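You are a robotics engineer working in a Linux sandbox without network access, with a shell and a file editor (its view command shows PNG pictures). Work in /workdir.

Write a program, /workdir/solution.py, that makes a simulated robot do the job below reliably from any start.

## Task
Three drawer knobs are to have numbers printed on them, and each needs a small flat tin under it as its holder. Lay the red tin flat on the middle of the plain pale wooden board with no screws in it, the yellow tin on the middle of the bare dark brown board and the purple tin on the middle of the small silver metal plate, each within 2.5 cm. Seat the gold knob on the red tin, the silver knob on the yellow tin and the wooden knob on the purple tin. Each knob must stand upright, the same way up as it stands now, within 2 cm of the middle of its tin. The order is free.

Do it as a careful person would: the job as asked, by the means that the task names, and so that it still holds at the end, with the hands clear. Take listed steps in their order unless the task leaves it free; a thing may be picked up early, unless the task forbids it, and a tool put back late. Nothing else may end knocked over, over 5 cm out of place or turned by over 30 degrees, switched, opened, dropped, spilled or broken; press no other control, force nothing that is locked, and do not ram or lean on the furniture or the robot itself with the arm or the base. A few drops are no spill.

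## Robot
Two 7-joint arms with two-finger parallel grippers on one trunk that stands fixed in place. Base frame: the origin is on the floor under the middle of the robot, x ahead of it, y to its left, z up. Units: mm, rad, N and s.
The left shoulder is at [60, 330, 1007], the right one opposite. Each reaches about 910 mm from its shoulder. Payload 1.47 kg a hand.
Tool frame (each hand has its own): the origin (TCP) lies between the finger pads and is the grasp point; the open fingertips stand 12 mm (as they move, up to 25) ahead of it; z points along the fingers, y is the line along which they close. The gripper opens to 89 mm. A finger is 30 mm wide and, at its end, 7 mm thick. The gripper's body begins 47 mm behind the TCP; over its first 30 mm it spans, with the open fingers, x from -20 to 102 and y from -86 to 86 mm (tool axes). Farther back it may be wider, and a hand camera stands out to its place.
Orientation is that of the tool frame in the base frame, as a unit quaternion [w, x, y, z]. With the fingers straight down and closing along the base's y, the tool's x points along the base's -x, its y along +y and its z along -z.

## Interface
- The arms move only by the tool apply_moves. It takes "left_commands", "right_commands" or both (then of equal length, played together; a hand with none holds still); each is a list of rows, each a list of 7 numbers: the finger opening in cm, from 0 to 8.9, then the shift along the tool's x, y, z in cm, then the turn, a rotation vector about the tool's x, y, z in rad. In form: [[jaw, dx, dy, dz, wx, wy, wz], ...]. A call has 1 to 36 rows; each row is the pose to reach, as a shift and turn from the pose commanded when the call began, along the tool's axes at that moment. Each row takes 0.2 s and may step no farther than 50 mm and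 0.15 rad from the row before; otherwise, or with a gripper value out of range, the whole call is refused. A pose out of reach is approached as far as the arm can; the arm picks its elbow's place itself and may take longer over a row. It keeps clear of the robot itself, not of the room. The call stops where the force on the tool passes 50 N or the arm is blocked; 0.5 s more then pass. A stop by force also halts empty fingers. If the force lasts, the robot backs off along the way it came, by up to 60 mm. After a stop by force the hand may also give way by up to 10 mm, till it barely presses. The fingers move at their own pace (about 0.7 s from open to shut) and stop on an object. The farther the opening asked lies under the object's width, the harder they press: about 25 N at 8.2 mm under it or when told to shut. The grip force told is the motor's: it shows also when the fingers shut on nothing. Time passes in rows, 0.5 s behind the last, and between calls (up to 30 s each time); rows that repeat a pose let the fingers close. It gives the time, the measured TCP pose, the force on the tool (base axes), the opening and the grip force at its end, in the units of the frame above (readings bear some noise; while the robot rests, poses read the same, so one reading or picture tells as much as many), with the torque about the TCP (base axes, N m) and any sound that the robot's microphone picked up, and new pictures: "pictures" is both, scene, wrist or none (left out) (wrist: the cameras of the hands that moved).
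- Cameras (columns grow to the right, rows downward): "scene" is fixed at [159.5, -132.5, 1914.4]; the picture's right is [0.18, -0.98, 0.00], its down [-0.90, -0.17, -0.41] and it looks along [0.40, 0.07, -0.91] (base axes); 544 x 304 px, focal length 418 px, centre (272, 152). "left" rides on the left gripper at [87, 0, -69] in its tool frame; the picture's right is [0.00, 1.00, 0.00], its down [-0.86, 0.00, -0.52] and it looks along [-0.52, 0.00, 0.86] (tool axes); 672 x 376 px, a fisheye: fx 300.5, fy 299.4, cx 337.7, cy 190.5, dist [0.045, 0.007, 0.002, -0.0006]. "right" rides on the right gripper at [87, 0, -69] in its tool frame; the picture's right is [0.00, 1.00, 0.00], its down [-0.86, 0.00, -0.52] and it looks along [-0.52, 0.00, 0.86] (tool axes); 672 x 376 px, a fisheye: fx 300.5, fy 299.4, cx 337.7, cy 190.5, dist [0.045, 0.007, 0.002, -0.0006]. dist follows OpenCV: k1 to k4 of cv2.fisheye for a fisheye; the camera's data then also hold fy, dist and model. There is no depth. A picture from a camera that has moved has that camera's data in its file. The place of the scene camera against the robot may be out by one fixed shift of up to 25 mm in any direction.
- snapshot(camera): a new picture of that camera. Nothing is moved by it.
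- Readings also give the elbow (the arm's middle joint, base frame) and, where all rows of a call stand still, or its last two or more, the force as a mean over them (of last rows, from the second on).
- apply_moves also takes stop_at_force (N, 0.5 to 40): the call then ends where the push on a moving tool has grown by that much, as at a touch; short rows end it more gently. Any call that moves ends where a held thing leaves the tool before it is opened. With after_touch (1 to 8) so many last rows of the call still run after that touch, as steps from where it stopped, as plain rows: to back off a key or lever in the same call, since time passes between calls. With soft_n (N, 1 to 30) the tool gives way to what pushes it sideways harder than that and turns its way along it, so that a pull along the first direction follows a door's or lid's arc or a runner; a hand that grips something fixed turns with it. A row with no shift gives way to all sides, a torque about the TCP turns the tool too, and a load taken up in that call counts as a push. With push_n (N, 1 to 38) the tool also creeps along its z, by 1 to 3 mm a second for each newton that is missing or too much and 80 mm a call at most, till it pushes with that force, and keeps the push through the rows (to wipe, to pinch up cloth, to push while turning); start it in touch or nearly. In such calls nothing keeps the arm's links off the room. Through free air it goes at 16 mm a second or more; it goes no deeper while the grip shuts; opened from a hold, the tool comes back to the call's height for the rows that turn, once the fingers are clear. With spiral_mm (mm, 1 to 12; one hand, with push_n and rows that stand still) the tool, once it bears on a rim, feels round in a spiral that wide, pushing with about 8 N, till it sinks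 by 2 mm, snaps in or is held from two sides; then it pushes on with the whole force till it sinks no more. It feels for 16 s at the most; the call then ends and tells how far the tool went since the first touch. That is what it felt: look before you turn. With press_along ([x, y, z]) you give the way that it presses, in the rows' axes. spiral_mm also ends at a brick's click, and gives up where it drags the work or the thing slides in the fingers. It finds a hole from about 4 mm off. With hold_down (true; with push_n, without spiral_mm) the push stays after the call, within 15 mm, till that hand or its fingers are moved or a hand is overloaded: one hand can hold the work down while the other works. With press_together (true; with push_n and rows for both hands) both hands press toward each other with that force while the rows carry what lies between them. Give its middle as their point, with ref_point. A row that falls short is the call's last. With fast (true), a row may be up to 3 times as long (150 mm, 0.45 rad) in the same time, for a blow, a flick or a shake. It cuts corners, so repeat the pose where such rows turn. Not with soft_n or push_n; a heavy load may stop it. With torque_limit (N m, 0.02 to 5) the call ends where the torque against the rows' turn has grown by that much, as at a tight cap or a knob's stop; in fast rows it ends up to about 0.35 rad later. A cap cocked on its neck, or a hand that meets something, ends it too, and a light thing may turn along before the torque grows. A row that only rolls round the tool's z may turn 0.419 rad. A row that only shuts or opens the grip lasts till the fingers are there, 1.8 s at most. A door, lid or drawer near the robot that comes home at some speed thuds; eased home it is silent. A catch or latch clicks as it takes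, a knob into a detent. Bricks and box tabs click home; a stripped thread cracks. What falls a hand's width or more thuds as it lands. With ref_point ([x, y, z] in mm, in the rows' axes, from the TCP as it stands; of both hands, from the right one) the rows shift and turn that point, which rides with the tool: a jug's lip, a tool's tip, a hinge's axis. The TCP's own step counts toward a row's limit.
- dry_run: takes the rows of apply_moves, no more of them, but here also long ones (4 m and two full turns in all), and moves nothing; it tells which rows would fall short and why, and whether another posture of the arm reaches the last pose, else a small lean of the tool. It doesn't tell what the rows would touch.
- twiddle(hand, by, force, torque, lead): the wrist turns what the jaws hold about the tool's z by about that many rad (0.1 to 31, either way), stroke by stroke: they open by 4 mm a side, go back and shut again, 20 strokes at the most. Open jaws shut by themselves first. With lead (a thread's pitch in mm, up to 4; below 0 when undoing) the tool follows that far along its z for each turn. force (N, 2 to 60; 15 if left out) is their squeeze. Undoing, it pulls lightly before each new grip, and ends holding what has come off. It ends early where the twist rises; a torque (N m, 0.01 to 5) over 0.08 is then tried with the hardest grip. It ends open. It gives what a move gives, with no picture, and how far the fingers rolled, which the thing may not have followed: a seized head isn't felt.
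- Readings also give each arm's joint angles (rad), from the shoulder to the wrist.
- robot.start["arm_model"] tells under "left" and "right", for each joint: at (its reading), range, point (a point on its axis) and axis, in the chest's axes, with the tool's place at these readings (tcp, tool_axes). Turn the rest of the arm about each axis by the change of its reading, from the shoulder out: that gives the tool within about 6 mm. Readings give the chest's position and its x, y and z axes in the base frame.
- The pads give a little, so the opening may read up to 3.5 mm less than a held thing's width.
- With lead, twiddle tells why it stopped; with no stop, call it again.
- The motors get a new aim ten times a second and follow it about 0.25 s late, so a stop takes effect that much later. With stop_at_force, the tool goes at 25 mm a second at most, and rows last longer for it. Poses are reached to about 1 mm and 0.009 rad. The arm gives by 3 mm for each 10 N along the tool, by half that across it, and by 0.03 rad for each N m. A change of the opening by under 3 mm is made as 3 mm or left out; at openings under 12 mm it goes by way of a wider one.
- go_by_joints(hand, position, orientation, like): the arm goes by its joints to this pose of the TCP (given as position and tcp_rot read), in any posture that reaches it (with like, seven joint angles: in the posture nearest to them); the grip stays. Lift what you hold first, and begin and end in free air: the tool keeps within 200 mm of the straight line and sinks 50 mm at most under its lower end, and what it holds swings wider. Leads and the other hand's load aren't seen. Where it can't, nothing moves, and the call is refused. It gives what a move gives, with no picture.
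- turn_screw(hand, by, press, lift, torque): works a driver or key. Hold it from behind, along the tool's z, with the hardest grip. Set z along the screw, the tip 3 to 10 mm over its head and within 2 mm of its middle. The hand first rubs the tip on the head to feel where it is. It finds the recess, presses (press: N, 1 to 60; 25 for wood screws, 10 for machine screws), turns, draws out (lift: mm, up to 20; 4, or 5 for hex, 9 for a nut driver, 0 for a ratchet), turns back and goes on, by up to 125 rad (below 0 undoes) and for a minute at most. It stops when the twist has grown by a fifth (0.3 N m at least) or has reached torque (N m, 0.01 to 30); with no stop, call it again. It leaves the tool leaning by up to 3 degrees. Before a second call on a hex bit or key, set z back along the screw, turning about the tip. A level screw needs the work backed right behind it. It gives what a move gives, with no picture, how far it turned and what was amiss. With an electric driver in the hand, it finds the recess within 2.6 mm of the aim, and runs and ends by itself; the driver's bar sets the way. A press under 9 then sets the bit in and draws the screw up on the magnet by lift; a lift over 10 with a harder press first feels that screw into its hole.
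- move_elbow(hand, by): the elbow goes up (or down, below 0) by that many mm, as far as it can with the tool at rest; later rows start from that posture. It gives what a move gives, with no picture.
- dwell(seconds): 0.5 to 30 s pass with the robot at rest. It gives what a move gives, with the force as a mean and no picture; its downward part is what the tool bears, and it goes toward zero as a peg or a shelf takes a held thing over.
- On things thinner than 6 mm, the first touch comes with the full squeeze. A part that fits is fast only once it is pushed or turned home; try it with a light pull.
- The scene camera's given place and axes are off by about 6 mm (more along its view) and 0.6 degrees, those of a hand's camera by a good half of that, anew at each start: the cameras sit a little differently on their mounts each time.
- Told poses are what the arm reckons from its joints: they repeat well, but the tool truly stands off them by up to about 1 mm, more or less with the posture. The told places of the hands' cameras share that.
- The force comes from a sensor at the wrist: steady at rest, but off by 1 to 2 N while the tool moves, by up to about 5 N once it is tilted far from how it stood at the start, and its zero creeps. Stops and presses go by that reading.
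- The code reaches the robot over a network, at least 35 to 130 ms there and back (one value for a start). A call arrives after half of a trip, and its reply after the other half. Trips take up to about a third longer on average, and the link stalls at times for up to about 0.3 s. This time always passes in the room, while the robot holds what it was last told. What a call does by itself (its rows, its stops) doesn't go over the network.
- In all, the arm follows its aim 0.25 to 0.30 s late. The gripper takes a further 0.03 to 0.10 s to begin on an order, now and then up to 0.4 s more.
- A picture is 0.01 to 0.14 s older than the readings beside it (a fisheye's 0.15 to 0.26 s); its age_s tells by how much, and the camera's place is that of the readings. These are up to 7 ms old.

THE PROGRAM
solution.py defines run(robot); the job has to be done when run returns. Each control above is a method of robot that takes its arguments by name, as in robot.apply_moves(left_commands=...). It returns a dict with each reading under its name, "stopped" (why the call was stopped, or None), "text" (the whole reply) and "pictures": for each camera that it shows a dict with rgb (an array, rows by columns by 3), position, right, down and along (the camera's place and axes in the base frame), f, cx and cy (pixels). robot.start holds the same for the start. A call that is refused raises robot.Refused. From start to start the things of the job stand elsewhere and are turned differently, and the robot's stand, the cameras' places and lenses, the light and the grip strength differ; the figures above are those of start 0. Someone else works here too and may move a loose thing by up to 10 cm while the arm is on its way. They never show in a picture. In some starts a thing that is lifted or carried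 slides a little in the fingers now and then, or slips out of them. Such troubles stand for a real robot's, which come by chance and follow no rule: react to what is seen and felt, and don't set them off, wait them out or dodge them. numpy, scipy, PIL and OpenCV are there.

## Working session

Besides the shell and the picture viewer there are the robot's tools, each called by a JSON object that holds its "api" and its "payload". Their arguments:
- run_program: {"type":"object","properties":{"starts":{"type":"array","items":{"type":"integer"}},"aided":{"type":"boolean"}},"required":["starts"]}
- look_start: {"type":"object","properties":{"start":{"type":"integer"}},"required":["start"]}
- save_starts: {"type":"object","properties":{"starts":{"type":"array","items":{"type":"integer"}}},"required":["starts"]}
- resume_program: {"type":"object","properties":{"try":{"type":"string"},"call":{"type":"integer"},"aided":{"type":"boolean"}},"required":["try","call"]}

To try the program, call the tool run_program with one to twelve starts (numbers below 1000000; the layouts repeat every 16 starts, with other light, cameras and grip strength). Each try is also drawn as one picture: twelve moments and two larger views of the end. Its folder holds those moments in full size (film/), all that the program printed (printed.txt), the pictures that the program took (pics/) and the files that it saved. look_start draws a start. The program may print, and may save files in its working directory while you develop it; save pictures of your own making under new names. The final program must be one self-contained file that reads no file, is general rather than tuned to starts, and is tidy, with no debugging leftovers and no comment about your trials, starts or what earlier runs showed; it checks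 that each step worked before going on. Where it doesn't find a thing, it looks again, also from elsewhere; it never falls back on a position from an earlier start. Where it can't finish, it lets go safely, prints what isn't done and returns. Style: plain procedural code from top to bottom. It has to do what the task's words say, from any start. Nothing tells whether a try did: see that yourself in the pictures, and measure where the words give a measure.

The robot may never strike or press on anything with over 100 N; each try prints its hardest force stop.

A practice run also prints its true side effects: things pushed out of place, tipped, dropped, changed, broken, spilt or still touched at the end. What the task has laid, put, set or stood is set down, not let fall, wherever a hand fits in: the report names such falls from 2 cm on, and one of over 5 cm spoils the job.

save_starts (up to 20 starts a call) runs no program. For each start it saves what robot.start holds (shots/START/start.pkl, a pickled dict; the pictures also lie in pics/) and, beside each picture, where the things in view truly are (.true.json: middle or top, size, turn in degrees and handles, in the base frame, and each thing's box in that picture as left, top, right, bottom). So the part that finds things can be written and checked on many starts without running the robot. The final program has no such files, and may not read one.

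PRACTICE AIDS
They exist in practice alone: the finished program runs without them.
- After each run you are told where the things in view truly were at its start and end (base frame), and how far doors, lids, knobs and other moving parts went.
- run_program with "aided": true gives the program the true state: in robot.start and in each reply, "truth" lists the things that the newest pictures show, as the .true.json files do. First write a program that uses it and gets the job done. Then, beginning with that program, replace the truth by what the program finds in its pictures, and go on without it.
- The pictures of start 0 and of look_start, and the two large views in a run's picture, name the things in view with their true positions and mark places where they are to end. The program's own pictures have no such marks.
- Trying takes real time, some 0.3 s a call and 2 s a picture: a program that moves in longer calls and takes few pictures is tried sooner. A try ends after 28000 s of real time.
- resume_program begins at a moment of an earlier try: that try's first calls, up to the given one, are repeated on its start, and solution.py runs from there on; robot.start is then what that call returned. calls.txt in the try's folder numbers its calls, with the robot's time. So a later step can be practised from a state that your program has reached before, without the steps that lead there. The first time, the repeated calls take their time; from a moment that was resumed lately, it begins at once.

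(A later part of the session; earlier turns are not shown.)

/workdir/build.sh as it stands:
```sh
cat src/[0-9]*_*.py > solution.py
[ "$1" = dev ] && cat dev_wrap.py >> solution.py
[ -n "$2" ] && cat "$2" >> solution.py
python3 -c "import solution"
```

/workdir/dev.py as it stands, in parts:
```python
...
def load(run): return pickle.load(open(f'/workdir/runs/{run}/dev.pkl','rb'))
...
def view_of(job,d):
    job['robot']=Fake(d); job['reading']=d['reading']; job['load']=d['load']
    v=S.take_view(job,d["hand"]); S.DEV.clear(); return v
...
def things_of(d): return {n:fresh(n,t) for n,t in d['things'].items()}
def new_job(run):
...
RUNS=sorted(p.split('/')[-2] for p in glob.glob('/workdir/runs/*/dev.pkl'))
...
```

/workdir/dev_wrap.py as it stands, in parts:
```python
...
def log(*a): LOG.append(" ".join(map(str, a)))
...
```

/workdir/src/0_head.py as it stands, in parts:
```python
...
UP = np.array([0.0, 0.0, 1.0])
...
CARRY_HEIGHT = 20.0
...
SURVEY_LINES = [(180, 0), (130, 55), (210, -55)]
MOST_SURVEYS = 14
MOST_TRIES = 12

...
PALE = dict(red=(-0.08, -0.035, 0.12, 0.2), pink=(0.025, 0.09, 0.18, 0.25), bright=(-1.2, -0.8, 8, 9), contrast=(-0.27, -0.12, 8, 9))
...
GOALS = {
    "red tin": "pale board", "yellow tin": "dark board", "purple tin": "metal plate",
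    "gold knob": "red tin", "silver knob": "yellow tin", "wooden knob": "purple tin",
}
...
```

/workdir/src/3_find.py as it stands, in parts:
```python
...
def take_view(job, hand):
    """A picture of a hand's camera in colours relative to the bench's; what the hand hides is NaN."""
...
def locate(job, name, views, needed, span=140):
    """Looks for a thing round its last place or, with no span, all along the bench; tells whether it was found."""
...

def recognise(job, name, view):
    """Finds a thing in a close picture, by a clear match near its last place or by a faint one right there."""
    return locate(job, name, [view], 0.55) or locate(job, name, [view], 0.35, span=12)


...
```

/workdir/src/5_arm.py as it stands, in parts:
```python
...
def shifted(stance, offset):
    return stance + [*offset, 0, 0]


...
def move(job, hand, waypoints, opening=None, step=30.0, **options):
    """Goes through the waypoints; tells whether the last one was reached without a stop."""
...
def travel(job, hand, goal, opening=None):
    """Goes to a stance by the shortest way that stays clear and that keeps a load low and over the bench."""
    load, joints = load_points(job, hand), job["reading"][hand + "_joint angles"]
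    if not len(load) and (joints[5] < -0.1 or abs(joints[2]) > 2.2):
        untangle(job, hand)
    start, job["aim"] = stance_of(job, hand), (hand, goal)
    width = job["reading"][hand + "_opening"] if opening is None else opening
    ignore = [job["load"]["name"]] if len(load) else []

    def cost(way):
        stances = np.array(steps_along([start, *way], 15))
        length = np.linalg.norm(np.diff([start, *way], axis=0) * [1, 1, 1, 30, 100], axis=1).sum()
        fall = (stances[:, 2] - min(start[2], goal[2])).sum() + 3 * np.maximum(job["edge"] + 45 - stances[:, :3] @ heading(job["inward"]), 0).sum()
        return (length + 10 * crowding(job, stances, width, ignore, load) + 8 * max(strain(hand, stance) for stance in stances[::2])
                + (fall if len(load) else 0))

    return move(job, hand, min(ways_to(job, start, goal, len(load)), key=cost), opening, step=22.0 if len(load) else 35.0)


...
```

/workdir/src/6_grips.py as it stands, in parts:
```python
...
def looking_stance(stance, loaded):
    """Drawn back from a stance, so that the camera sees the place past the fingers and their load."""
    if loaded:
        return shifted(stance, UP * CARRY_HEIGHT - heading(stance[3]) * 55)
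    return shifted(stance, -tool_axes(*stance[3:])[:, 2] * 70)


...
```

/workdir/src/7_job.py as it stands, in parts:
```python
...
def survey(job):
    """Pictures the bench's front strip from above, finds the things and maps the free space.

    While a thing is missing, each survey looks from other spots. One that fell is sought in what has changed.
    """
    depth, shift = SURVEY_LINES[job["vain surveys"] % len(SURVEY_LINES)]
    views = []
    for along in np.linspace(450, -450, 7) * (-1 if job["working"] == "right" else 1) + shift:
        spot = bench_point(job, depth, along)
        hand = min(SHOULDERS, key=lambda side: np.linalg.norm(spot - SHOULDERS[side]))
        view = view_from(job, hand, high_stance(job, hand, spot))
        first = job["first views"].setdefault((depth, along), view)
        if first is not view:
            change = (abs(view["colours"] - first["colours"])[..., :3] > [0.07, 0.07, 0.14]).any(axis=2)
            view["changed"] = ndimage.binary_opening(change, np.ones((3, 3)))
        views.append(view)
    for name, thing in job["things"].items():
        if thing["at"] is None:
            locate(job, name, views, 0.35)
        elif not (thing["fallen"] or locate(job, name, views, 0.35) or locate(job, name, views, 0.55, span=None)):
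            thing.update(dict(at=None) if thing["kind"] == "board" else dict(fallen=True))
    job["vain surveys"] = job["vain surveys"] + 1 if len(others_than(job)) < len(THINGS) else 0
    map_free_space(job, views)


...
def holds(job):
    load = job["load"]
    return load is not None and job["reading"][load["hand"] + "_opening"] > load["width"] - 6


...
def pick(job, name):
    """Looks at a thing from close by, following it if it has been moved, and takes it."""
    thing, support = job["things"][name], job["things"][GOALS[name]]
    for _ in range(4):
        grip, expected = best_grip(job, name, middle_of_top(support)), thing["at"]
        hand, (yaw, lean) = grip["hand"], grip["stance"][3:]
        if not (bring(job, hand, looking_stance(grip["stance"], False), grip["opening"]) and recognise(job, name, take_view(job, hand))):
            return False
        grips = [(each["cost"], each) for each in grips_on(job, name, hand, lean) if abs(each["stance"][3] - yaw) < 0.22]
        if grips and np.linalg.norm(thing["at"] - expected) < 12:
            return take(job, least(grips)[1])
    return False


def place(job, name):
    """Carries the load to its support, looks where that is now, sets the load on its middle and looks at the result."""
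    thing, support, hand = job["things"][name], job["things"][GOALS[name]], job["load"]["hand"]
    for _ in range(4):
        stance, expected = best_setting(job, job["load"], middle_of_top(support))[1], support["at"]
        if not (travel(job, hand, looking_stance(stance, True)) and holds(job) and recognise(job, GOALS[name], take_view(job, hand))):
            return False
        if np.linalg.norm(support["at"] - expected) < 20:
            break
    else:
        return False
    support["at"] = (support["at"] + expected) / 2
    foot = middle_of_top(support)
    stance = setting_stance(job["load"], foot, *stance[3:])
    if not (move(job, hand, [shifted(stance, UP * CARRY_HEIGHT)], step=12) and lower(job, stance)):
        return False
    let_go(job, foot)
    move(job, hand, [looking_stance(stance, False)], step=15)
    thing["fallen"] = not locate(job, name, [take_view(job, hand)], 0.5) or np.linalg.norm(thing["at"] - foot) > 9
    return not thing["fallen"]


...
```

View /workdir/v/t.png

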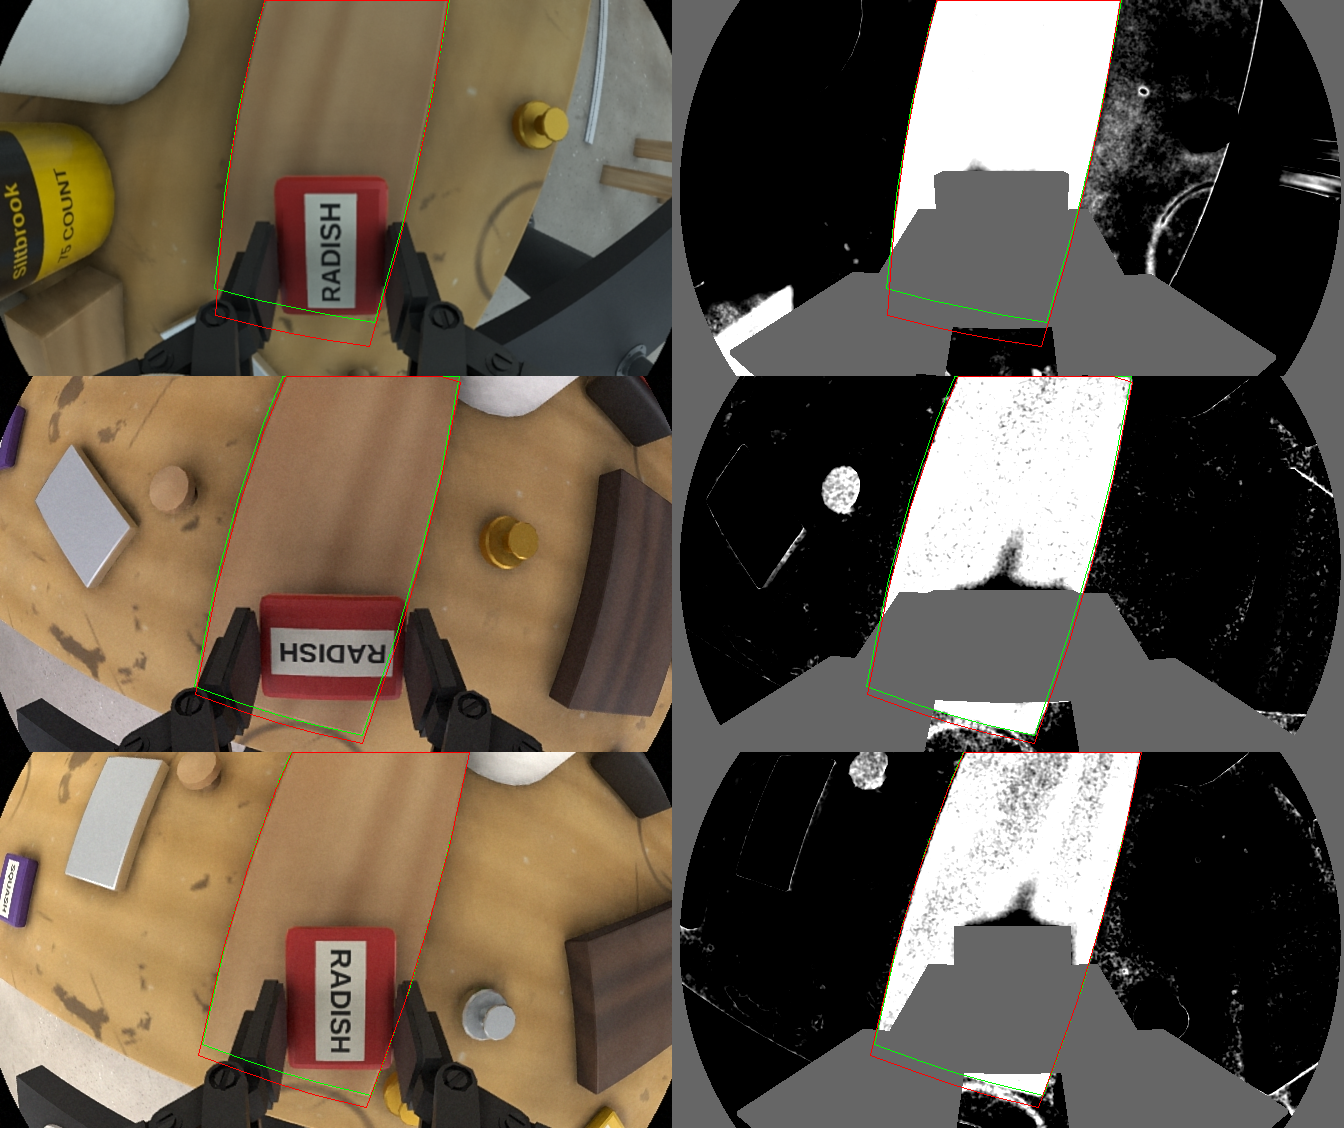

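```bash
cd /workdir && python3 - <<'EOF'
def sub(path, a, b):
    s=open(path).read(); assert s.count(a)==1,(path,a,s.count(a)); open(path,'w').write(s.replace(a,b))
f='src/7_job.py'
sub(f,'''        if not (travel(job, hand, looking_stance(stance, True)) and holds(job) and recognise(job, GOALS[name], take_view(job, hand))):
            return False
        if np.linalg.norm(support["at"] - expected) < 20:
            break
    else:
        return False
    support["at"] = (support["at"] + expected) / 2
''','''        if not (travel(job, hand, looking_stance(stance, True)) and holds(job)):
            return False
        views = [take_view(job, hand)]
        if not (move(job, hand, [shifted(stance, UP * CARRY_HEIGHT)], step=12) and holds(job)
                and recognise(job, GOALS[name], views + [take_view(job, hand)])):
            return False
        if np.linalg.norm(support["at"] - expected) < 20:
            break
    else:
        return False
''')
sub(f,'recognise(job, name, take_view(job, hand))','recognise(job, name, [take_view(job, hand)])')
sub(f,'''            locate(job, name, views, 0.35)
        elif''','''            locate(job, name, views, 0.28 if thing["fallen"] else 0.35)
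        elif''')
sub('src/3_find.py','''def recognise(job, name, view):
    """Finds a thing in a close picture, by a clear match near its last place or by a faint one right there."""
    return locate(job, name, [view], 0.55) or locate(job, name, [view], 0.35, span=12)
''','''def recognise(job, name, views):
    """Finds a thing in close pictures, by a clear match near its last place or by a faint one right there."""
    return locate(job, name, views, 0.55) or locate(job, name, views, 0.35, span=12)
''')
sub('src/5_arm.py','(joints[5] < -0.1 or abs(joints[2]) > 2.2)','(joints[5] < -0.1 or abs(joints[2]) > 2.2 or abs(joints[0]) > 2.7)')
sub('src/0_head.py','MOST_SURVEYS = 14\nMOST_TRIES = 12','MOST_SURVEYS = 20\nMOST_TRIES = 16')
EOF
sh build.sh dev; (python3 test_pose.py 010_ 012_start65 012_start66 > v/m0.txt &  python3 test_pose.py 014_ > v/m1.txt; wait); cat v/m0.txt v/m1.txt | grep wooden
python3 - <<'EOF'
from dev import *
np.set_printoptions(precision=0,suppress=True,linewidth=200)
for run,ks in (('012_start64',(3,6)),('012_start67',(3,6,9)),('014_start71',(6,9)),('014_start74',(5,))):
    D=load(run); job=new_job(run)
    idx=[i for i,d in enumerate(D) if d['tag'][0]=='survey']; groups=[idx[k:k+7] for k in range(0,len(idx),7)]
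    V0=[view_of(job,D[i]) for i in groups[0]]
    for k in ks:
        g=groups[k]; V=[view_of(job,D[i]) for i in g]; job['load']=None
        for v in V:
            f=min(V0,key=lambda w:np.linalg.norm(w['position']-v['position']))
            v['changed']=S.ndimage.binary_opening((abs(v['colours']-f['colours'])[...,:3]>[.07,.07,.14]).any(2),np.ones((3,3)))
        job['things']=things_of(D[g[0]]); t=job['things']['wooden knob']; t.update(at=None,fallen=True)
        S.locate(job,'wooden knob',V,-1); print(run,k,t['at'],round(t['quality'],2),round(np.linalg.norm(f['position']-v['position'])),[x['centre'] for i in g for x in D[i]['truth'] if x['name']=='knob'][:1])
EOF
```

```text
4 010_start49 wooden knob err [-1.1 -1.1  0. ] tilt 0 true 0 q 0.70  0.4s
5 010_start49 wooden knob err [-0.8 -0.7 -0.8] tilt 71 true 69 q 0.70  0.4s
6 010_start49 wooden knob err [-0.8 -1.2 -1. ] tilt 69 true 69 q 0.73  0.4s
12 010_start54 wooden knob err [-1.  -2.2  0.2] tilt 2 true 0 q 0.81  0.4s
13 010_start54 wooden knob err [ 0.5 -1.5 -0.5] tilt 72 true 69 q 0.78  0.4s
14 010_start54 wooden knob err [ 0.5 -0.5  0.6] tilt 175 true 180 q 0.81  0.4s
1 014_start64 wooden knob err [-2.  -0.2  0. ] tilt 63 true 69 q 0.63  0.4s
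2 014_start64 wooden knob err [-2.  -0.5  0.4] tilt 78 true 69 q 0.53  0.4s
3 014_start64 wooden knob err [-3.  -0.5  0.4] tilt 79 true 69 q 0.54  0.4s
4 014_start64 wooden knob err [-2.5  0.   1.2] tilt 10 true 0 q 0.69  0.4s
6 014_start69 wooden knob err [ 1.7  0.8 -0.4] tilt 66 true 69 q 0.74  0.8s
7 014_start69 wooden knob err [ 0.  -1.  -0.6] tilt 72 true 70 q 0.70  0.4s
8 014_start69 wooden knob err [ 0.  -2.5  2. ] tilt 22 true 0 q 0.76  0.4s
14 014_start71 wooden knob err [-102.4 -135.7    0. ] tilt 0 true 69 q 0.17  0.4s
17 014_start74 wooden knob err [  56.6 -126.5    0. ] tilt 0 true 69 q 0.25  0.3s
18 014_start74 wooden knob err [ 1.   1.  -0.7] tilt 68 true 69 q 0.75  0.4s
19 014_start74 wooden knob err [0.  1.  0.2] tilt 2 true 0 q 0.73  0.4s
012_start64 3 [576. 101. 880.] 0.58 1 [[574.0, 105.0, 893.0]]
012_start64 6 [576. 103. 880.] 0.53 3 [[574.0, 105.0, 893.0]]
012_start67 3 None 0.0 1 [[622.0, 517.0, 13.0]]
012_start67 6 None 0.0 1 [[622.0, 517.0, 13.0]]
012_start67 9 None 0.0 2 [[622.0, 517.0, 13.0]]
014_start71 6 [658. 278. 880.] 0.45 3 [[660.0, 279.0, 893.0]]
014_start71 9 [661. 280. 880.] 0.43 2 [[660.0, 279.0, 893.0]]
014_start74 5 [535. 206. 880.] 0.55 67 [[534.0, 204.0, 893.0]]
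```

```bash
cd /workdir && sed -i 's/locate(job, name, views, 0.28 if thing\["fallen"\] else 0.35)/locate(job, name, views, 0.35)/' src/7_job.py && sh build.sh dev
cat > check.py <<'EOF'
"""true end errors from the last truth records of aided runs, plus unusual log lines"""
from dev import *
for run in RUNS:
    if not any(run.startswith(a) for a in sys.argv[1:]): continue
    L=open(f'runs/{run}/log.txt').read().split('\n')
    print('==',run,L[0][9:],'...',L[-1][9:])
    for l in L[1:-1]:
        if not l.startswith(('plan','   set True')): print(l[:200])
EOF
```

```text
(no output)
```

{"api": "run_program", "payload": {"starts": [200,201,202,203,204,205,206,207], "aided": true}}

```text
start 200: the program ran to its end; ended at 241 s after 134 calls; force stops 0; side effects: none; picture: runs/015_start200/film.png
truly, at the start (base frame, mm): seed tin middle [560.0, -20.0, 887.0], turned 0.0 degrees; trim board middle [693.0, -60.0, 895.0], turned 0.0 degrees; spare drawer knob middle [667.0, -191.0, 894.0], turned 121.0 degrees; seed tin middle [576.0, -438.0, 887.0], turned 127.0 degrees; walnut board middle [708.0, -421.0, 892.0], turned -104.0 degrees; spare drawer knob middle [722.0, -251.0, 894.0], turned 163.0 degrees; seed tin middle [727.0, 231.0, 887.0], turned 7.0 degrees; aluminum plate middle [613.0, 264.0, 886.0], turned -114.0 degrees; knob middle [644.0, 47.0, 893.0], turned -153.0 degrees
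truly, at the end (base frame, mm): seed tin middle [693.0, -61.0, 917.0], turned 24.0 degrees; trim board middle [693.0, -60.0, 895.0], turned 0.0 degrees; spare drawer knob middle [693.0, -60.0, 938.0], turned 131.0 degrees; seed tin middle [707.0, -420.0, 912.0], turned 52.0 degrees; walnut board middle [708.0, -421.0, 892.0], turned -104.0 degrees; spare drawer knob middle [706.0, -419.0, 933.0], turned -176.0 degrees; seed tin middle [613.0, 265.0, 899.0], turned -36.0 degrees; aluminum plate middle [613.0, 264.0, 886.0], turned -114.0 degrees; knob middle [614.0, 266.0, 919.0], turned -134.0 degrees
truly, parts that move: lawn mower safety bail turns from 0 (shut) to 28 (open) degrees: -0 at the start, -0 to -0 on the way, -0 at the end; cordless drill chuck turns from 0 (shut) to 360 (open) degrees: 0 at the start, 0 to 0 on the way, 0 at the end; cordless drill trigger slides from 0 (shut) to 8 (open) mm: -0 at the start, -0 to -0 on the way, -0 at the end; cordless drill direction switch turns from -28 (shut) to 28 (open) degrees: -28 at the start, -28 to -28 on the way, -28 at the end; deck screw slides from 0 (shut) to 27 (open) mm: 0 at the start, 0 to 0 on the way, 0 at the end

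start 201: the program ran to its end; ended at 676 s after 336 calls; force stops 0; side effects: none; picture: runs/015_start201/film.png
truly, at the start (base frame, mm): seed tin middle [510.0, 80.0, 887.0], turned 0.0 degrees; trim board middle [643.0, 40.0, 895.0], turned 0.0 degrees; spare drawer knob middle [543.0, -61.0, 894.0], turned -113.0 degrees; seed tin middle [530.0, -270.0, 887.0], turned 0.0 degrees; walnut board middle [698.0, -422.0, 892.0], turned -83.0 degrees; spare drawer knob middle [698.0, -101.0, 894.0], turned 35.0 degrees; seed tin middle [649.0, 377.0, 887.0], turned -62.0 degrees; aluminum plate middle [557.0, 326.0, 886.0], turned 87.0 degrees; knob middle [507.0, 215.0, 893.0], turned 21.0 degrees; cordless drill chuck middle [768.0, -146.0, 1107.0], turned to 0.0 degrees (shut 0.0, open 360.0)
truly, at the end (base frame, mm): seed tin middle [639.0, 41.0, 917.0], turned 63.0 degrees; trim board middle [643.0, 40.0, 895.0], turned 0.0 degrees; spare drawer knob middle [638.0, 41.0, 938.0], turned -127.0 degrees; seed tin middle [700.0, -423.0, 912.0], turned 67.0 degrees; walnut board middle [698.0, -422.0, 892.0], turned -84.0 degrees; spare drawer knob middle [700.0, -423.0, 933.0], turned 61.0 degrees; seed tin middle [557.0, 326.0, 899.0], turned -135.0 degrees; aluminum plate middle [557.0, 326.0, 886.0], turned 87.0 degrees; knob middle [558.0, 326.0, 919.0], turned 21.0 degrees; deck screw middle [600.0, -670.0, 981.0], slid to 0.0 (shut 0.0, open 27.0)
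truly, parts that move: cordless drill chuck turns from 0 (shut) to 360 (open) degrees: 0 at the start, 0 to 0 on the way, 0 at the end; deck screw slides from 0 (shut) to 27 (open) mm: 0 at the start, 0 to 0 on the way, 0 at the end; cordless drill trigger slides from 0 (shut) to 8 (open) mm: -0 at the start, -0 to -0 on the way, -0 at the end; cordless drill direction switch turns from -28 (shut) to 28 (open) degrees: -28 at the start, -28 to -28 on the way, -28 at the end

start 202: the program ran to its end; ended at 254 s after 137 calls; force stops 0; side effects: none; picture: runs/015_start202/film.png
truly, at the start (base frame, mm): seed tin middle [460.0, -20.0, 887.0], turned 0.0 degrees; trim board middle [593.0, -60.0, 895.0], turned 0.0 degrees; spare drawer knob middle [548.0, -172.0, 894.0], turned -8.0 degrees; seed tin middle [502.0, -448.0, 887.0], turned 164.0 degrees; walnut board middle [648.0, -389.0, 892.0], turned 94.0 degrees; spare drawer knob middle [476.0, -348.0, 894.0], turned -159.0 degrees; seed tin middle [643.0, 259.0, 887.0], turned -121.0 degrees; aluminum plate middle [631.0, 86.0, 886.0], turned 95.0 degrees; knob middle [479.0, 103.0, 893.0], turned -83.0 degrees; cordless drill chuck middle [718.0, -246.0, 1107.0], turned to 0.0 degrees (shut 0.0, open 360.0); wipes tub cap middle [780.0, 0.0, 1103.0], turned -80.0 degrees; wood block middle [725.0, 100.0, 925.0], turned -85.0 degrees; wipes tub middle [780.0, 0.0, 975.0], turned -80.0 degrees
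truly, at the end (base frame, mm): seed tin middle [594.0, -60.0, 917.0], turned -36.0 degrees; trim board middle [594.0, -60.0, 895.0], turned 0.0 degrees; spare drawer knob middle [595.0, -60.0, 938.0], turned -9.0 degrees; seed tin middle [648.0, -390.0, 912.0], turned 39.0 degrees; walnut board middle [648.0, -389.0, 892.0], turned 94.0 degrees; spare drawer knob middle [647.0, -391.0, 933.0], turned -163.0 degrees; seed tin middle [631.0, 87.0, 899.0], turned 127.0 degrees; aluminum plate middle [631.0, 86.0, 886.0], turned 95.0 degrees; knob middle [630.0, 86.0, 919.0], turned -48.0 degrees; cordless drill chuck middle [718.0, -246.0, 1107.0], turned to 0.0 degrees (shut 0.0, open 360.0); lid middle [770.0, 430.0, 1090.0], turned -90.0 degrees
truly, parts that move: cordless drill chuck turns from 0 (shut) to 360 (open) degrees: 0 at the start, 0 to 0 on the way, 0 at the end; lawn mower safety bail turns from 0 (shut) to 28 (open) degrees: -0 at the start, -0 to -0 on the way, -0 at the end; cordless drill trigger slides from 0 (shut) to 8 (open) mm: -0 at the start, -0 to -0 on the way, -0 at the end; cordless drill direction switch turns from -28 (shut) to 28 (open) degrees: -28 at the start, -28 to -28 on the way, -28 at the end; deck screw slides from 0 (shut) to 27 (open) mm: 0 at the start, 0 to 0 on the way, 0 at the end

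start 203: the program ran to its end; ended at 451 s after 248 calls; force stops 0; side effects: my spare drawer knob tipped; picture: runs/015_start203/film.png
truly, at the start (base frame, mm): seed tin middle [375.0, 346.0, 887.0], turned 45.0 degrees; trim board middle [533.0, 371.0, 895.0], turned 143.0 degrees; spare drawer knob middle [479.0, 243.0, 894.0], turned 48.0 degrees; seed tin middle [653.0, 78.0, 887.0], turned 172.0 degrees; walnut board middle [744.0, 212.0, 892.0], turned -46.0 degrees; spare drawer knob middle [637.0, 165.0, 894.0], turned -178.0 degrees; seed tin middle [342.0, 668.0, 887.0], turned -48.0 degrees; aluminum plate middle [404.0, 525.0, 886.0], turned 7.0 degrees; knob middle [349.0, 433.0, 893.0], turned 80.0 degrees; wipes tub cap middle [587.0, 587.0, 1103.0], turned -35.0 degrees; wood block middle [477.0, 619.0, 925.0], turned -40.0 degrees; wipes tub middle [587.0, 587.0, 975.0], turned -35.0 degrees; paper towel roll middle [668.0, 477.0, 1015.0], turned 45.0 degrees; cordless drill chuck middle [717.0, 369.0, 1107.0], turned to 0.0 degrees (shut 0.0, open 360.0); spackle box middle [467.0, 750.0, 935.0], turned -35.0 degrees; thinner bottle cap middle [615.0, 764.0, 1064.0], turned -45.0 degrees
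truly, at the end (base frame, mm): seed tin middle [535.0, 370.0, 917.0], turned -115.0 degrees; trim board middle [533.0, 371.0, 895.0], turned 143.0 degrees; spare drawer knob middle [537.0, 368.0, 938.0], turned -146.0 degrees; seed tin middle [743.0, 213.0, 912.0], turned -175.0 degrees; walnut board middle [744.0, 212.0, 892.0], turned -46.0 degrees; spare drawer knob middle [231.0, 551.0, 895.0], turned -105.0 degrees; seed tin middle [402.0, 525.0, 899.0], turned -105.0 degrees; aluminum plate middle [404.0, 525.0, 886.0], turned 7.0 degrees; knob middle [402.0, 524.0, 919.0], turned 75.0 degrees; wipes tub cap middle [587.0, 587.0, 1103.0], turned -35.0 degrees; wood block middle [477.0, 619.0, 925.0], turned -40.0 degrees; wipes tub middle [587.0, 587.0, 975.0], turned -35.0 degrees; paper towel roll middle [668.0, 477.0, 1015.0], turned 45.0 degrees; cordless drill chuck middle [717.0, 369.0, 1107.0], turned to 0.0 degrees (shut 0.0, open 360.0)
truly, parts that move: cordless drill chuck turns from 0 (shut) to 360 (open) degrees: 0 at the start, 0 to 0 on the way, 0 at the end; lawn mower safety bail turns from 0 (shut) to 28 (open) degrees: -0 at the start, -0 to -0 on the way, -0 at the end; cordless drill direction switch turns from -28 (shut) to 28 (open) degrees: -28 at the start, -28 to -28 on the way, -28 at the end; cordless drill trigger slides from 0 (shut) to 8 (open) mm: -0 at the start, -0 to -0 on the way, -0 at the end; counter cupboard door turns from 0 (shut) to 105 (open) degrees: 0 at the start, 0 to 0 on the way, 0 at the end
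Not done: the silver knob is not on the middle of the yellow tin.

start 204: the program ran to its end; ended at 252 s after 137 calls; force stops 0; side effects: none; picture: runs/015_start204/film.png
truly, at the start (base frame, mm): seed tin middle [501.0, -15.0, 887.0], turned 53.0 degrees; trim board middle [617.0, -16.0, 895.0], turned 86.0 degrees; spare drawer knob middle [524.0, -101.0, 894.0], turned -109.0 degrees; seed tin middle [491.0, -396.0, 887.0], turned -44.0 degrees; walnut board middle [610.0, -260.0, 892.0], turned 0.0 degrees; spare drawer knob middle [479.0, -282.0, 894.0], turned -156.0 degrees; seed tin middle [672.0, 296.0, 887.0], turned -60.0 degrees; aluminum plate middle [600.0, 170.0, 886.0], turned 0.0 degrees; knob middle [493.0, 131.0, 893.0], turned 20.0 degrees; cordless drill chuck middle [718.0, -196.0, 1107.0], turned to 0.0 degrees (shut 0.0, open 360.0); paper towel roll middle [760.0, -85.0, 1015.0], turned 0.0 degrees; wipes tub cap middle [780.0, 50.0, 1103.0], turned -80.0 degrees; wood block middle [725.0, 150.0, 925.0], turned -85.0 degrees
truly, at the end (base frame, mm): seed tin middle [616.0, -16.0, 917.0], turned 28.0 degrees; trim board middle [617.0, -16.0, 895.0], turned 86.0 degrees; spare drawer knob middle [616.0, -17.0, 938.0], turned -152.0 degrees; seed tin middle [609.0, -260.0, 912.0], turned -83.0 degrees; walnut board middle [610.0, -260.0, 892.0], turned 0.0 degrees; spare drawer knob middle [611.0, -260.0, 933.0], turned -155.0 degrees; seed tin middle [600.0, 171.0, 899.0], turned -2.0 degrees; aluminum plate middle [600.0, 170.0, 886.0], turned 0.0 degrees; knob middle [601.0, 171.0, 919.0], turned 26.0 degrees; cordless drill chuck middle [718.0, -196.0, 1107.0], turned to 0.0 degrees (shut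 0.0, open 360.0); deck screw middle [550.0, -720.0, 981.0], slid to 0.0 (shut 0.0, open 27.0)
truly, parts that move: cordless drill chuck turns from 0 (shut) to 360 (open) degrees: 0 at the start, 0 to 0 on the way, 0 at the end; deck screw slides from 0 (shut) to 27 (open) mm: 0 at the start, 0 to 0 on the way, 0 at the end; cordless drill direction switch turns from -28 (shut) to 28 (open) degrees: -28 at the start, -28 to -28 on the way, -28 at the end; cordless drill trigger slides from 0 (shut) to 8 (open) mm: -0 at the start, -0 to -0 on the way, -0 at the end; lawn mower safety bail turns from 0 (shut) to 28 (open) degrees: -0 at the start, -0 to -0 on the way, -0 at the end

start 205: the program ran to its end; ended at 239 s after 134 calls; force stops 0; side effects: none; picture: runs/015_start205/film.png
truly, at the start (base frame, mm): seed tin middle [517.0, 54.0, 887.0], turned 123.0 degrees; trim board middle [643.0, -60.0, 895.0], turned 0.0 degrees; spare drawer knob middle [533.0, -152.0, 894.0], turned 87.0 degrees; seed tin middle [563.0, -454.0, 887.0], turned 104.0 degrees; walnut board middle [660.0, -310.0, 892.0], turned 0.0 degrees; spare drawer knob middle [570.0, -210.0, 894.0], turned 137.0 degrees; seed tin middle [575.0, 393.0, 887.0], turned -16.0 degrees; aluminum plate middle [537.0, 235.0, 886.0], turned -101.0 degrees; knob middle [605.0, 54.0, 893.0], turned 16.0 degrees; cordless drill chuck middle [768.0, -246.0, 1107.0], turned to 0.0 degrees (shut 0.0, open 360.0); wood block middle [775.0, 100.0, 925.0], turned -85.0 degrees
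truly, at the end (base frame, mm): seed tin middle [641.0, -61.0, 917.0], turned 115.0 degrees; trim board middle [643.0, -60.0, 895.0], turned 0.0 degrees; spare drawer knob middle [642.0, -61.0, 938.0], turned 98.0 degrees; seed tin middle [659.0, -310.0, 912.0], turned 62.0 degrees; walnut board middle [660.0, -310.0, 892.0], turned 0.0 degrees; spare drawer knob middle [660.0, -311.0, 933.0], turned 36.0 degrees; seed tin middle [536.0, 236.0, 899.0], turned -101.0 degrees; aluminum plate middle [537.0, 235.0, 886.0], turned -101.0 degrees; knob middle [537.0, 237.0, 919.0], turned 32.0 degrees
truly, parts that move: cordless drill chuck turns from 0 (shut) to 360 (open) degrees: 0 at the start, 0 to 0 on the way, 0 at the end; lawn mower safety bail turns from 0 (shut) to 28 (open) degrees: -0 at the start, -0 to -0 on the way, -0 at the end; cordless drill direction switch turns from -28 (shut) to 28 (open) degrees: -28 at the start, -28 to -28 on the way, -28 at the end; deck screw slides from 0 (shut) to 27 (open) mm: 0 at the start, 0 to 0 on the way, 0 at the end; cordless drill trigger slides from 0 (shut) to 8 (open) mm: -0 at the start, -0 to -0 on the way, -0 at the end

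start 206: the program ran to its end; ended at 238 s after 136 calls; force stops 0; side effects: none; picture: runs/015_start206/film.png
truly, at the start (base frame, mm): seed tin middle [510.0, 30.0, 887.0], turned 0.0 degrees; trim board middle [643.0, -10.0, 895.0], turned 0.0 degrees; spare drawer knob middle [581.0, 116.0, 894.0], turned -67.0 degrees; seed tin middle [602.0, -399.0, 887.0], turned 85.0 degrees; walnut board middle [666.0, -273.0, 892.0], turned -20.0 degrees; spare drawer knob middle [530.0, -200.0, 894.0], turned 0.0 degrees; seed tin middle [572.0, 323.0, 887.0], turned -73.0 degrees; aluminum plate middle [673.0, 195.0, 886.0], turned 15.0 degrees; knob middle [500.0, 169.0, 893.0], turned 15.0 degrees; cordless drill chuck middle [768.0, -196.0, 1107.0], turned to 0.0 degrees (shut 0.0, open 360.0); paper towel roll middle [810.0, -85.0, 1015.0], turned 0.0 degrees; cordless drill middle [858.0, -229.0, 1040.0], turned -110.0 degrees
truly, at the end (base frame, mm): seed tin middle [643.0, -10.0, 917.0], turned 29.0 degrees; trim board middle [643.0, -10.0, 895.0], turned 0.0 degrees; spare drawer knob middle [642.0, -10.0, 938.0], turned -75.0 degrees; seed tin middle [666.0, -272.0, 912.0], turned 50.0 degrees; walnut board middle [666.0, -273.0, 892.0], turned -20.0 degrees; spare drawer knob middle [665.0, -272.0, 933.0], turned -54.0 degrees; seed tin middle [673.0, 196.0, 899.0], turned -42.0 degrees; aluminum plate middle [673.0, 195.0, 886.0], turned 15.0 degrees; knob middle [672.0, 199.0, 919.0], turned 99.0 degrees
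truly, parts that move: cordless drill chuck turns from 0 (shut) to 360 (open) degrees: 0 at the start, 0 to 0 on the way, 0 at the end; lawn mower safety bail turns from 0 (shut) to 28 (open) degrees: -0 at the start, -0 to -0 on the way, -0 at the end; cordless drill trigger slides from 0 (shut) to 8 (open) mm: -0 at the start, -0 to -0 on the way, -0 at the end; cordless drill direction switch turns from -28 (shut) to 28 (open) degrees: -28 at the start, -28 to -28 on the way, -28 at the end; deck screw slides from 0 (shut) to 27 (open) mm: 0 at the start, 0 to 0 on the way, 0 at the end

start 207: the program ran to its end; ended at 241 s after 134 calls; force stops 0; side effects: none; picture: runs/015_start207/film.png
truly, at the start (base frame, mm): seed tin middle [495.0, -22.0, 887.0], turned 135.0 degrees; trim board middle [621.0, -97.0, 895.0], turned -83.0 degrees; spare drawer knob middle [509.0, -136.0, 894.0], turned -153.0 degrees; seed tin middle [471.0, -337.0, 887.0], turned 28.0 degrees; walnut board middle [598.0, -365.0, 892.0], turned 96.0 degrees; spare drawer knob middle [446.0, -205.0, 894.0], turned 89.0 degrees; seed tin middle [618.0, 167.0, 887.0], turned -25.0 degrees; aluminum plate middle [496.0, 178.0, 886.0], turned -107.0 degrees; knob middle [509.0, 67.0, 893.0], turned 155.0 degrees; wood block middle [725.0, 100.0, 925.0], turned -85.0 degrees; cordless drill chuck middle [718.0, -246.0, 1107.0], turned to 0.0 degrees (shut 0.0, open 360.0); wipes tub cap middle [780.0, 0.0, 1103.0], turned -80.0 degrees; wipes tub middle [780.0, 0.0, 975.0], turned -80.0 degrees
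truly, at the end (base frame, mm): seed tin middle [622.0, -98.0, 917.0], turned 143.0 degrees; trim board middle [621.0, -97.0, 895.0], turned -84.0 degrees; spare drawer knob middle [622.0, -97.0, 938.0], turned -143.0 degrees; seed tin middle [596.0, -366.0, 912.0], turned 86.0 degrees; walnut board middle [598.0, -365.0, 892.0], turned 96.0 degrees; spare drawer knob middle [597.0, -368.0, 933.0], turned 23.0 degrees; seed tin middle [497.0, 178.0, 899.0], turned -40.0 degrees; aluminum plate middle [496.0, 178.0, 886.0], turned -107.0 degrees; knob middle [497.0, 178.0, 919.0], turned 167.0 degrees; cordless drill chuck middle [718.0, -246.0, 1107.0], turned to 0.0 degrees (shut 0.0, open 360.0); lid middle [770.0, 430.0, 1090.0], turned -90.0 degrees
truly, parts that move: cordless drill chuck turns from 0 (shut) to 360 (open) degrees: 0 at the start, 0 to 0 on the way, 0 at the end; lawn mower safety bail turns from 0 (shut) to 28 (open) degrees: -0 at the start, -0 to -0 on the way, -0 at the end; cordless drill trigger slides from 0 (shut) to 8 (open) mm: -0 at the start, -0 to -0 on the way, -0 at the end; cordless drill direction switch turns from -28 (shut) to 28 (open) degrees: -28 at the start, -28 to -28 on the way, -28 at the end; deck screw slides from 0 (shut) to 27 (open) mm: 0 at the start, 0 to 0 on the way, 0 at the end
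```

```bash
cd /workdir && python3 check.py 015_
```

```text
== 015_start200 [0.87, 0.94, 0.94, 0.6, 0.77, 0.81, 0.87, 0.83, 0.8] [] ... [0.83, 0.92, 0.86, 0.83, 0.75, 0.81, 0.85, 0.64, 0.71] []
== 015_start201 [0.88, 0.95, 0.91, 0.63, 0.84, 0.74, 0.92, 0.78, 0.71] [] ... [0.88, 0.95, 0.86, 0.83, 0.75, 0.81, 0.83, 0.61, 0.75] []
   SHORT right ('place', 'pale board') [589.   8. 958.] [33. 30.] [-1.    0.25 14.91 -0.   -0.  ] stopped in row 11 (right hand): the held thing left the tool; the commanded pose is now the measured o
   FAILED red tin ('place', 'pale board') stopped in row 11 (right hand): the held thing left the tool; the commanded pose is now the measured one [88.7, 0.0]
survey q [0.76, 0.95, 0.92, 0.93, 0.83, 0.75, 0.93, 0.78, 0.67] ['red tin']
   POSE red tin True q 0.84 [571.  20. 918.] tilt 1
   FAILED yellow tin ('pick', 'yellow tin') stopped in row 4 (right hand): the held thing left the tool; the commanded pose is now the measured one [66.0, 0.0]
survey q [0.88, 0.95, 0.92, 0.88, 0.71, 0.75, 0.93, 0.78, 0.7] ['yellow tin']
   POSE yellow tin True q 0.81 [ 528. -268.  888.] tilt 1
   SHORT right ('place', 'dark board') [ 638. -412.  956.] [-8. 30.] [-2.438e+01  2.100e-01 -1.150e+00  0.000e+00 -1.000e-02] stopped in row 22 (right hand): the held thing left the tool; the commande
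   FAILED yellow tin ('place', 'dark board') stopped in row 22 (right hand): the held thing left the tool; the commanded pose is now the measured one [88.7, 0.0]
survey q [0.87, 0.95, 0.92, 0.88, 0.94, 0.75, 0.92, 0.8, 0.7] ['yellow tin']
   POSE yellow tin True q 0.88 [ 578. -414.  887.] tilt 1
   SHORT right ('place', 'dark board') [ 631. -412.  953.] [-8. 30.] [-75.56  -2.79 -25.29   0.46   0.  ] stopped in row 15 (right hand): the held thing left the tool; the commanded pose is now the me
   FAILED yellow tin ('place', 'dark board') stopped in row 15 (right hand): the held thing left the tool; the commanded pose is now the measured one [88.7, 10.9]
survey q [0.88, 0.96, 0.93, 0.85, 0.92, 0.77, 0.92, 0.78, 0.72] ['yellow tin']
   UNTANGLE [-1.721, -0.937, 2.431, 1.155, 0.946, 0.501, -0.487]
   UNTANGLE [2.306, 0.808, -2.909, 2.063, 0.349, 1.618, -0.59]
   POSE yellow tin True q 0.81 [ 553. -408.  887.] tilt 0
   SHORT left ('place', 'red tin') [606.  89. 984.] [-57.   8.] [-119.34 -133.84  -21.64    0.28    0.  ] stopped in row 4 (left hand): the held thing left the tool; the commanded pose is now the meas
   FAILED gold knob ('place', 'red tin') stopped in row 4 (left hand): the held thing left the tool; the commanded pose is now the measured one [0.0, 66.0]
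survey q [0.88, 0.95, 0.85, 0.85, 0.81, 0.8, 0.96, 0.77, 0.7] ['gold knob']
   POSE gold knob True q 0.89 [538. -76. 894.] tilt 0
   FAILED silver knob ('pick', 'silver knob') stopped in row 4 (right hand): the held thing left the tool; the commanded pose is now the measured one [40.8, 0.0]
survey q [0.88, 0.94, 0.86, 0.83, 0.82, 0.83, 0.83, 0.95, 0.7] ['silver knob']
   POSE silver knob True q 0.85 [ 696. -101.  895.] tilt 2
   UNTANGLE [2.269, -0.11, -2.452, 1.974, 0.164, 0.592, -0.429]
== 015_start202  ('survey', None) red tin True q 0.50 need 0.35 moved 0 None [460. -20. 880.] ... [0.88, 0.93, 0.9, 0.75, 0.79, 0.72, 0.85, 0.66, 0.69] []
survey q [0.91, 0.94, 0.96, 0.5, 0.83, 0.75, 0.94, 0.84, 0.62] []
   UNTANGLE [-1.991, 1.115, 2.677, 2.005, -0.693, 1.894, 0.557]
== 015_start203 [0.88, 0.96, 0.94, 0.79, 0.8, 0.79, 0.92, 0.86, 0.73] [] ... [0.87, 0.95, 0.87, 0.82, 0.83, 0.76, 0.85, 0.25, 0.69] ['silver knob']
   SHORT left ('place', 'yellow tin') [683. 223. 981.] [-10.  30.] [-28.23 -31.41 -10.5   -0.37   0.  ] stopped in row 5 (left hand): the held thing left the tool; the commanded pose is now the measur
   FAILED silver knob ('place', 'yellow tin') stopped in row 5 (left hand): the held thing left the tool; the commanded pose is now the measured one [0.0, 88.9]
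survey q [0.88, 0.94, 0.84, 0.81, 0.85, 0.8, 0.86, 0.94, 0.73] ['silver knob']
   POSE silver knob True q 0.46 [688. 130. 897.] tilt 88
   TURN left 313 [-49.  15. -35.  55.] [219. 559. 880.]
   POSE silver knob False q -0.01
   FAILED silver knob ('around', 'silver knob') None [88.9, 88.9]
   LOCATE ('survey', None) silver knob True q 0.47 need 0.35 moved 0 None [229. 547. 880.]
survey q [0.87, 0.94, 0.86, 0.83, 0.82, 0.8, 0.86, 0.47, 0.72] ['silver knob']
   POSE silver knob False q -0.01
   FAILED silver knob ('around', 'silver knob') None [88.9, 88.9]
   LOCATE ('survey', None) silver knob True q 0.45 need 0.35 moved 0 None [232. 547. 880.]
survey q [0.88, 0.95, 0.86, 0.8, 0.84, 0.8, 0.85, 0.45, 0.71] ['silver knob']
   POSE silver knob False q -0.00
   FAILED silver knob ('around', 'silver knob') None [88.9, 88.9]
   LOCATE ('survey', None) silver knob False q 0.25 need 0.35 moved 0 None None
survey q [0.88, 0.95, 0.86, 0.84, 0.84, 0.8, 0.86, 0.25, 0.74] ['silver knob']
   LOCATE ('survey', None) silver knob False q 0.13 need 0.35 moved 0 None None
survey q [0.87, 0.94, 0.84, 0.83, 0.82, 0.77, 0.85, 0.13, 0.72] ['silver knob']
   LOCATE ('survey', None) silver knob False q 0.29 need 0.35 moved 0 None None
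survey q [0.88, 0.96, 0.86, 0.82, 0.85, 0.79, 0.83, 0.29, 0.73] ['silver knob']
   LOCATE ('survey', None) silver knob False q 0.25 need 0.35 moved 0 None None
== 015_start204 [0.94, 0.93, 0.95, 0.78, 0.74, 0.75, 0.94, 0.88, 0.67] [] ... [0.91, 0.91, 0.94, 0.82, 0.79, 0.73, 0.85, 0.65, 0.74] []
== 015_start205 [0.91, 0.94, 0.96, 0.77, 0.79, 0.67, 0.94, 0.86, 0.78] [] ... [0.91, 0.92, 0.95, 0.79, 0.8, 0.65, 0.85, 0.67, 0.65] []
== 015_start206 [0.85, 0.95, 0.94, 0.58, 0.85, 0.69, 0.94, 0.86, 0.58] [] ... [0.81, 0.93, 0.87, 0.82, 0.81, 0.75, 0.84, 0.68, 0.7] []
   UNTANGLE [3.061, -0.785, -1.593, 0.953, -1.316, 1.67, 0.899]
== 015_start207 [0.89, 0.96, 0.94, 0.77, 0.84, 0.76, 0.94, 0.77, 0.81] [] ... [0.89, 0.94, 0.85, 0.83, 0.81, 0.77, 0.85, 0.66, 0.71] []
```

```bash
cd /workdir && python3 - <<'EOF'
from dev import *
D=load('015_start203'); A=[d for d in D if d['tag'][0]=='around']
job=new_job('015_start203'); print(np.degrees(job['inward']),job['edge'])
for d in D:
    if d['tag'][0]=='around': print(d['hand'],d['reading'][d['hand']+'_position'],[(t['centre'],t['tilt']) for t in d['truth'] if 'spare' in t['name']])
im=np.vstack([np.hstack([d['view']['rgb'] for d in A[k:k+3]]) for k in (0,3,6)])
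cv2.imwrite('v/t.png',cv2.resize(im,None,fx=.75,fy=.75,interpolation=cv2.INTER_AREA)[:,:,::-1])
EOF
```

```text
45.0 470.0
left [655.4, 191.5, 1004.5] [([537.0, 368.0, 938.0], 0), ([684.0, 135.0, 895.0], 111)]
left [643.9, 180.3, 1004.1] [([537.0, 368.0, 938.0], 0), ([684.0, 135.0, 895.0], 111)]
left [654.9, 191.6, 1004.3] [([537.0, 368.0, 938.0], 0), ([684.0, 135.0, 895.0], 111)]
left [228.8, 571.5, 1003.6] [([537.0, 368.0, 938.0], 0), ([231.0, 551.0, 895.0], 111)]
left [141.4, 565.2, 972.3] [([537.0, 368.0, 938.0], 0), ([231.0, 551.0, 895.0], 111)]
left [231.9, 549.6, 1004.5] [([537.0, 368.0, 938.0], 0), ([231.0, 551.0, 895.0], 111)]
left [237.6, 558.3, 1003.2] [([537.0, 368.0, 938.0], 0), ([231.0, 551.0, 895.0], 111)]
left [151.5, 557.3, 973.3] [([537.0, 368.0, 938.0], 0), ([231.0, 551.0, 895.0], 111)]
left [240.6, 537.7, 1003.4] [([537.0, 368.0, 938.0], 0), ([231.0, 551.0, 895.0], 111)]
left [241.7, 558.3, 1004.1] [([537.0, 368.0, 938.0], 0), ([231.0, 551.0, 895.0], 111)]
left [154.6, 557.9, 972.8] [([537.0, 368.0, 938.0], 0), ([231.0, 551.0, 895.0], 111)]
left [242.8, 537.5, 1003.7] [([537.0, 368.0, 938.0], 0), ([231.0, 551.0, 895.0], 111)]
```

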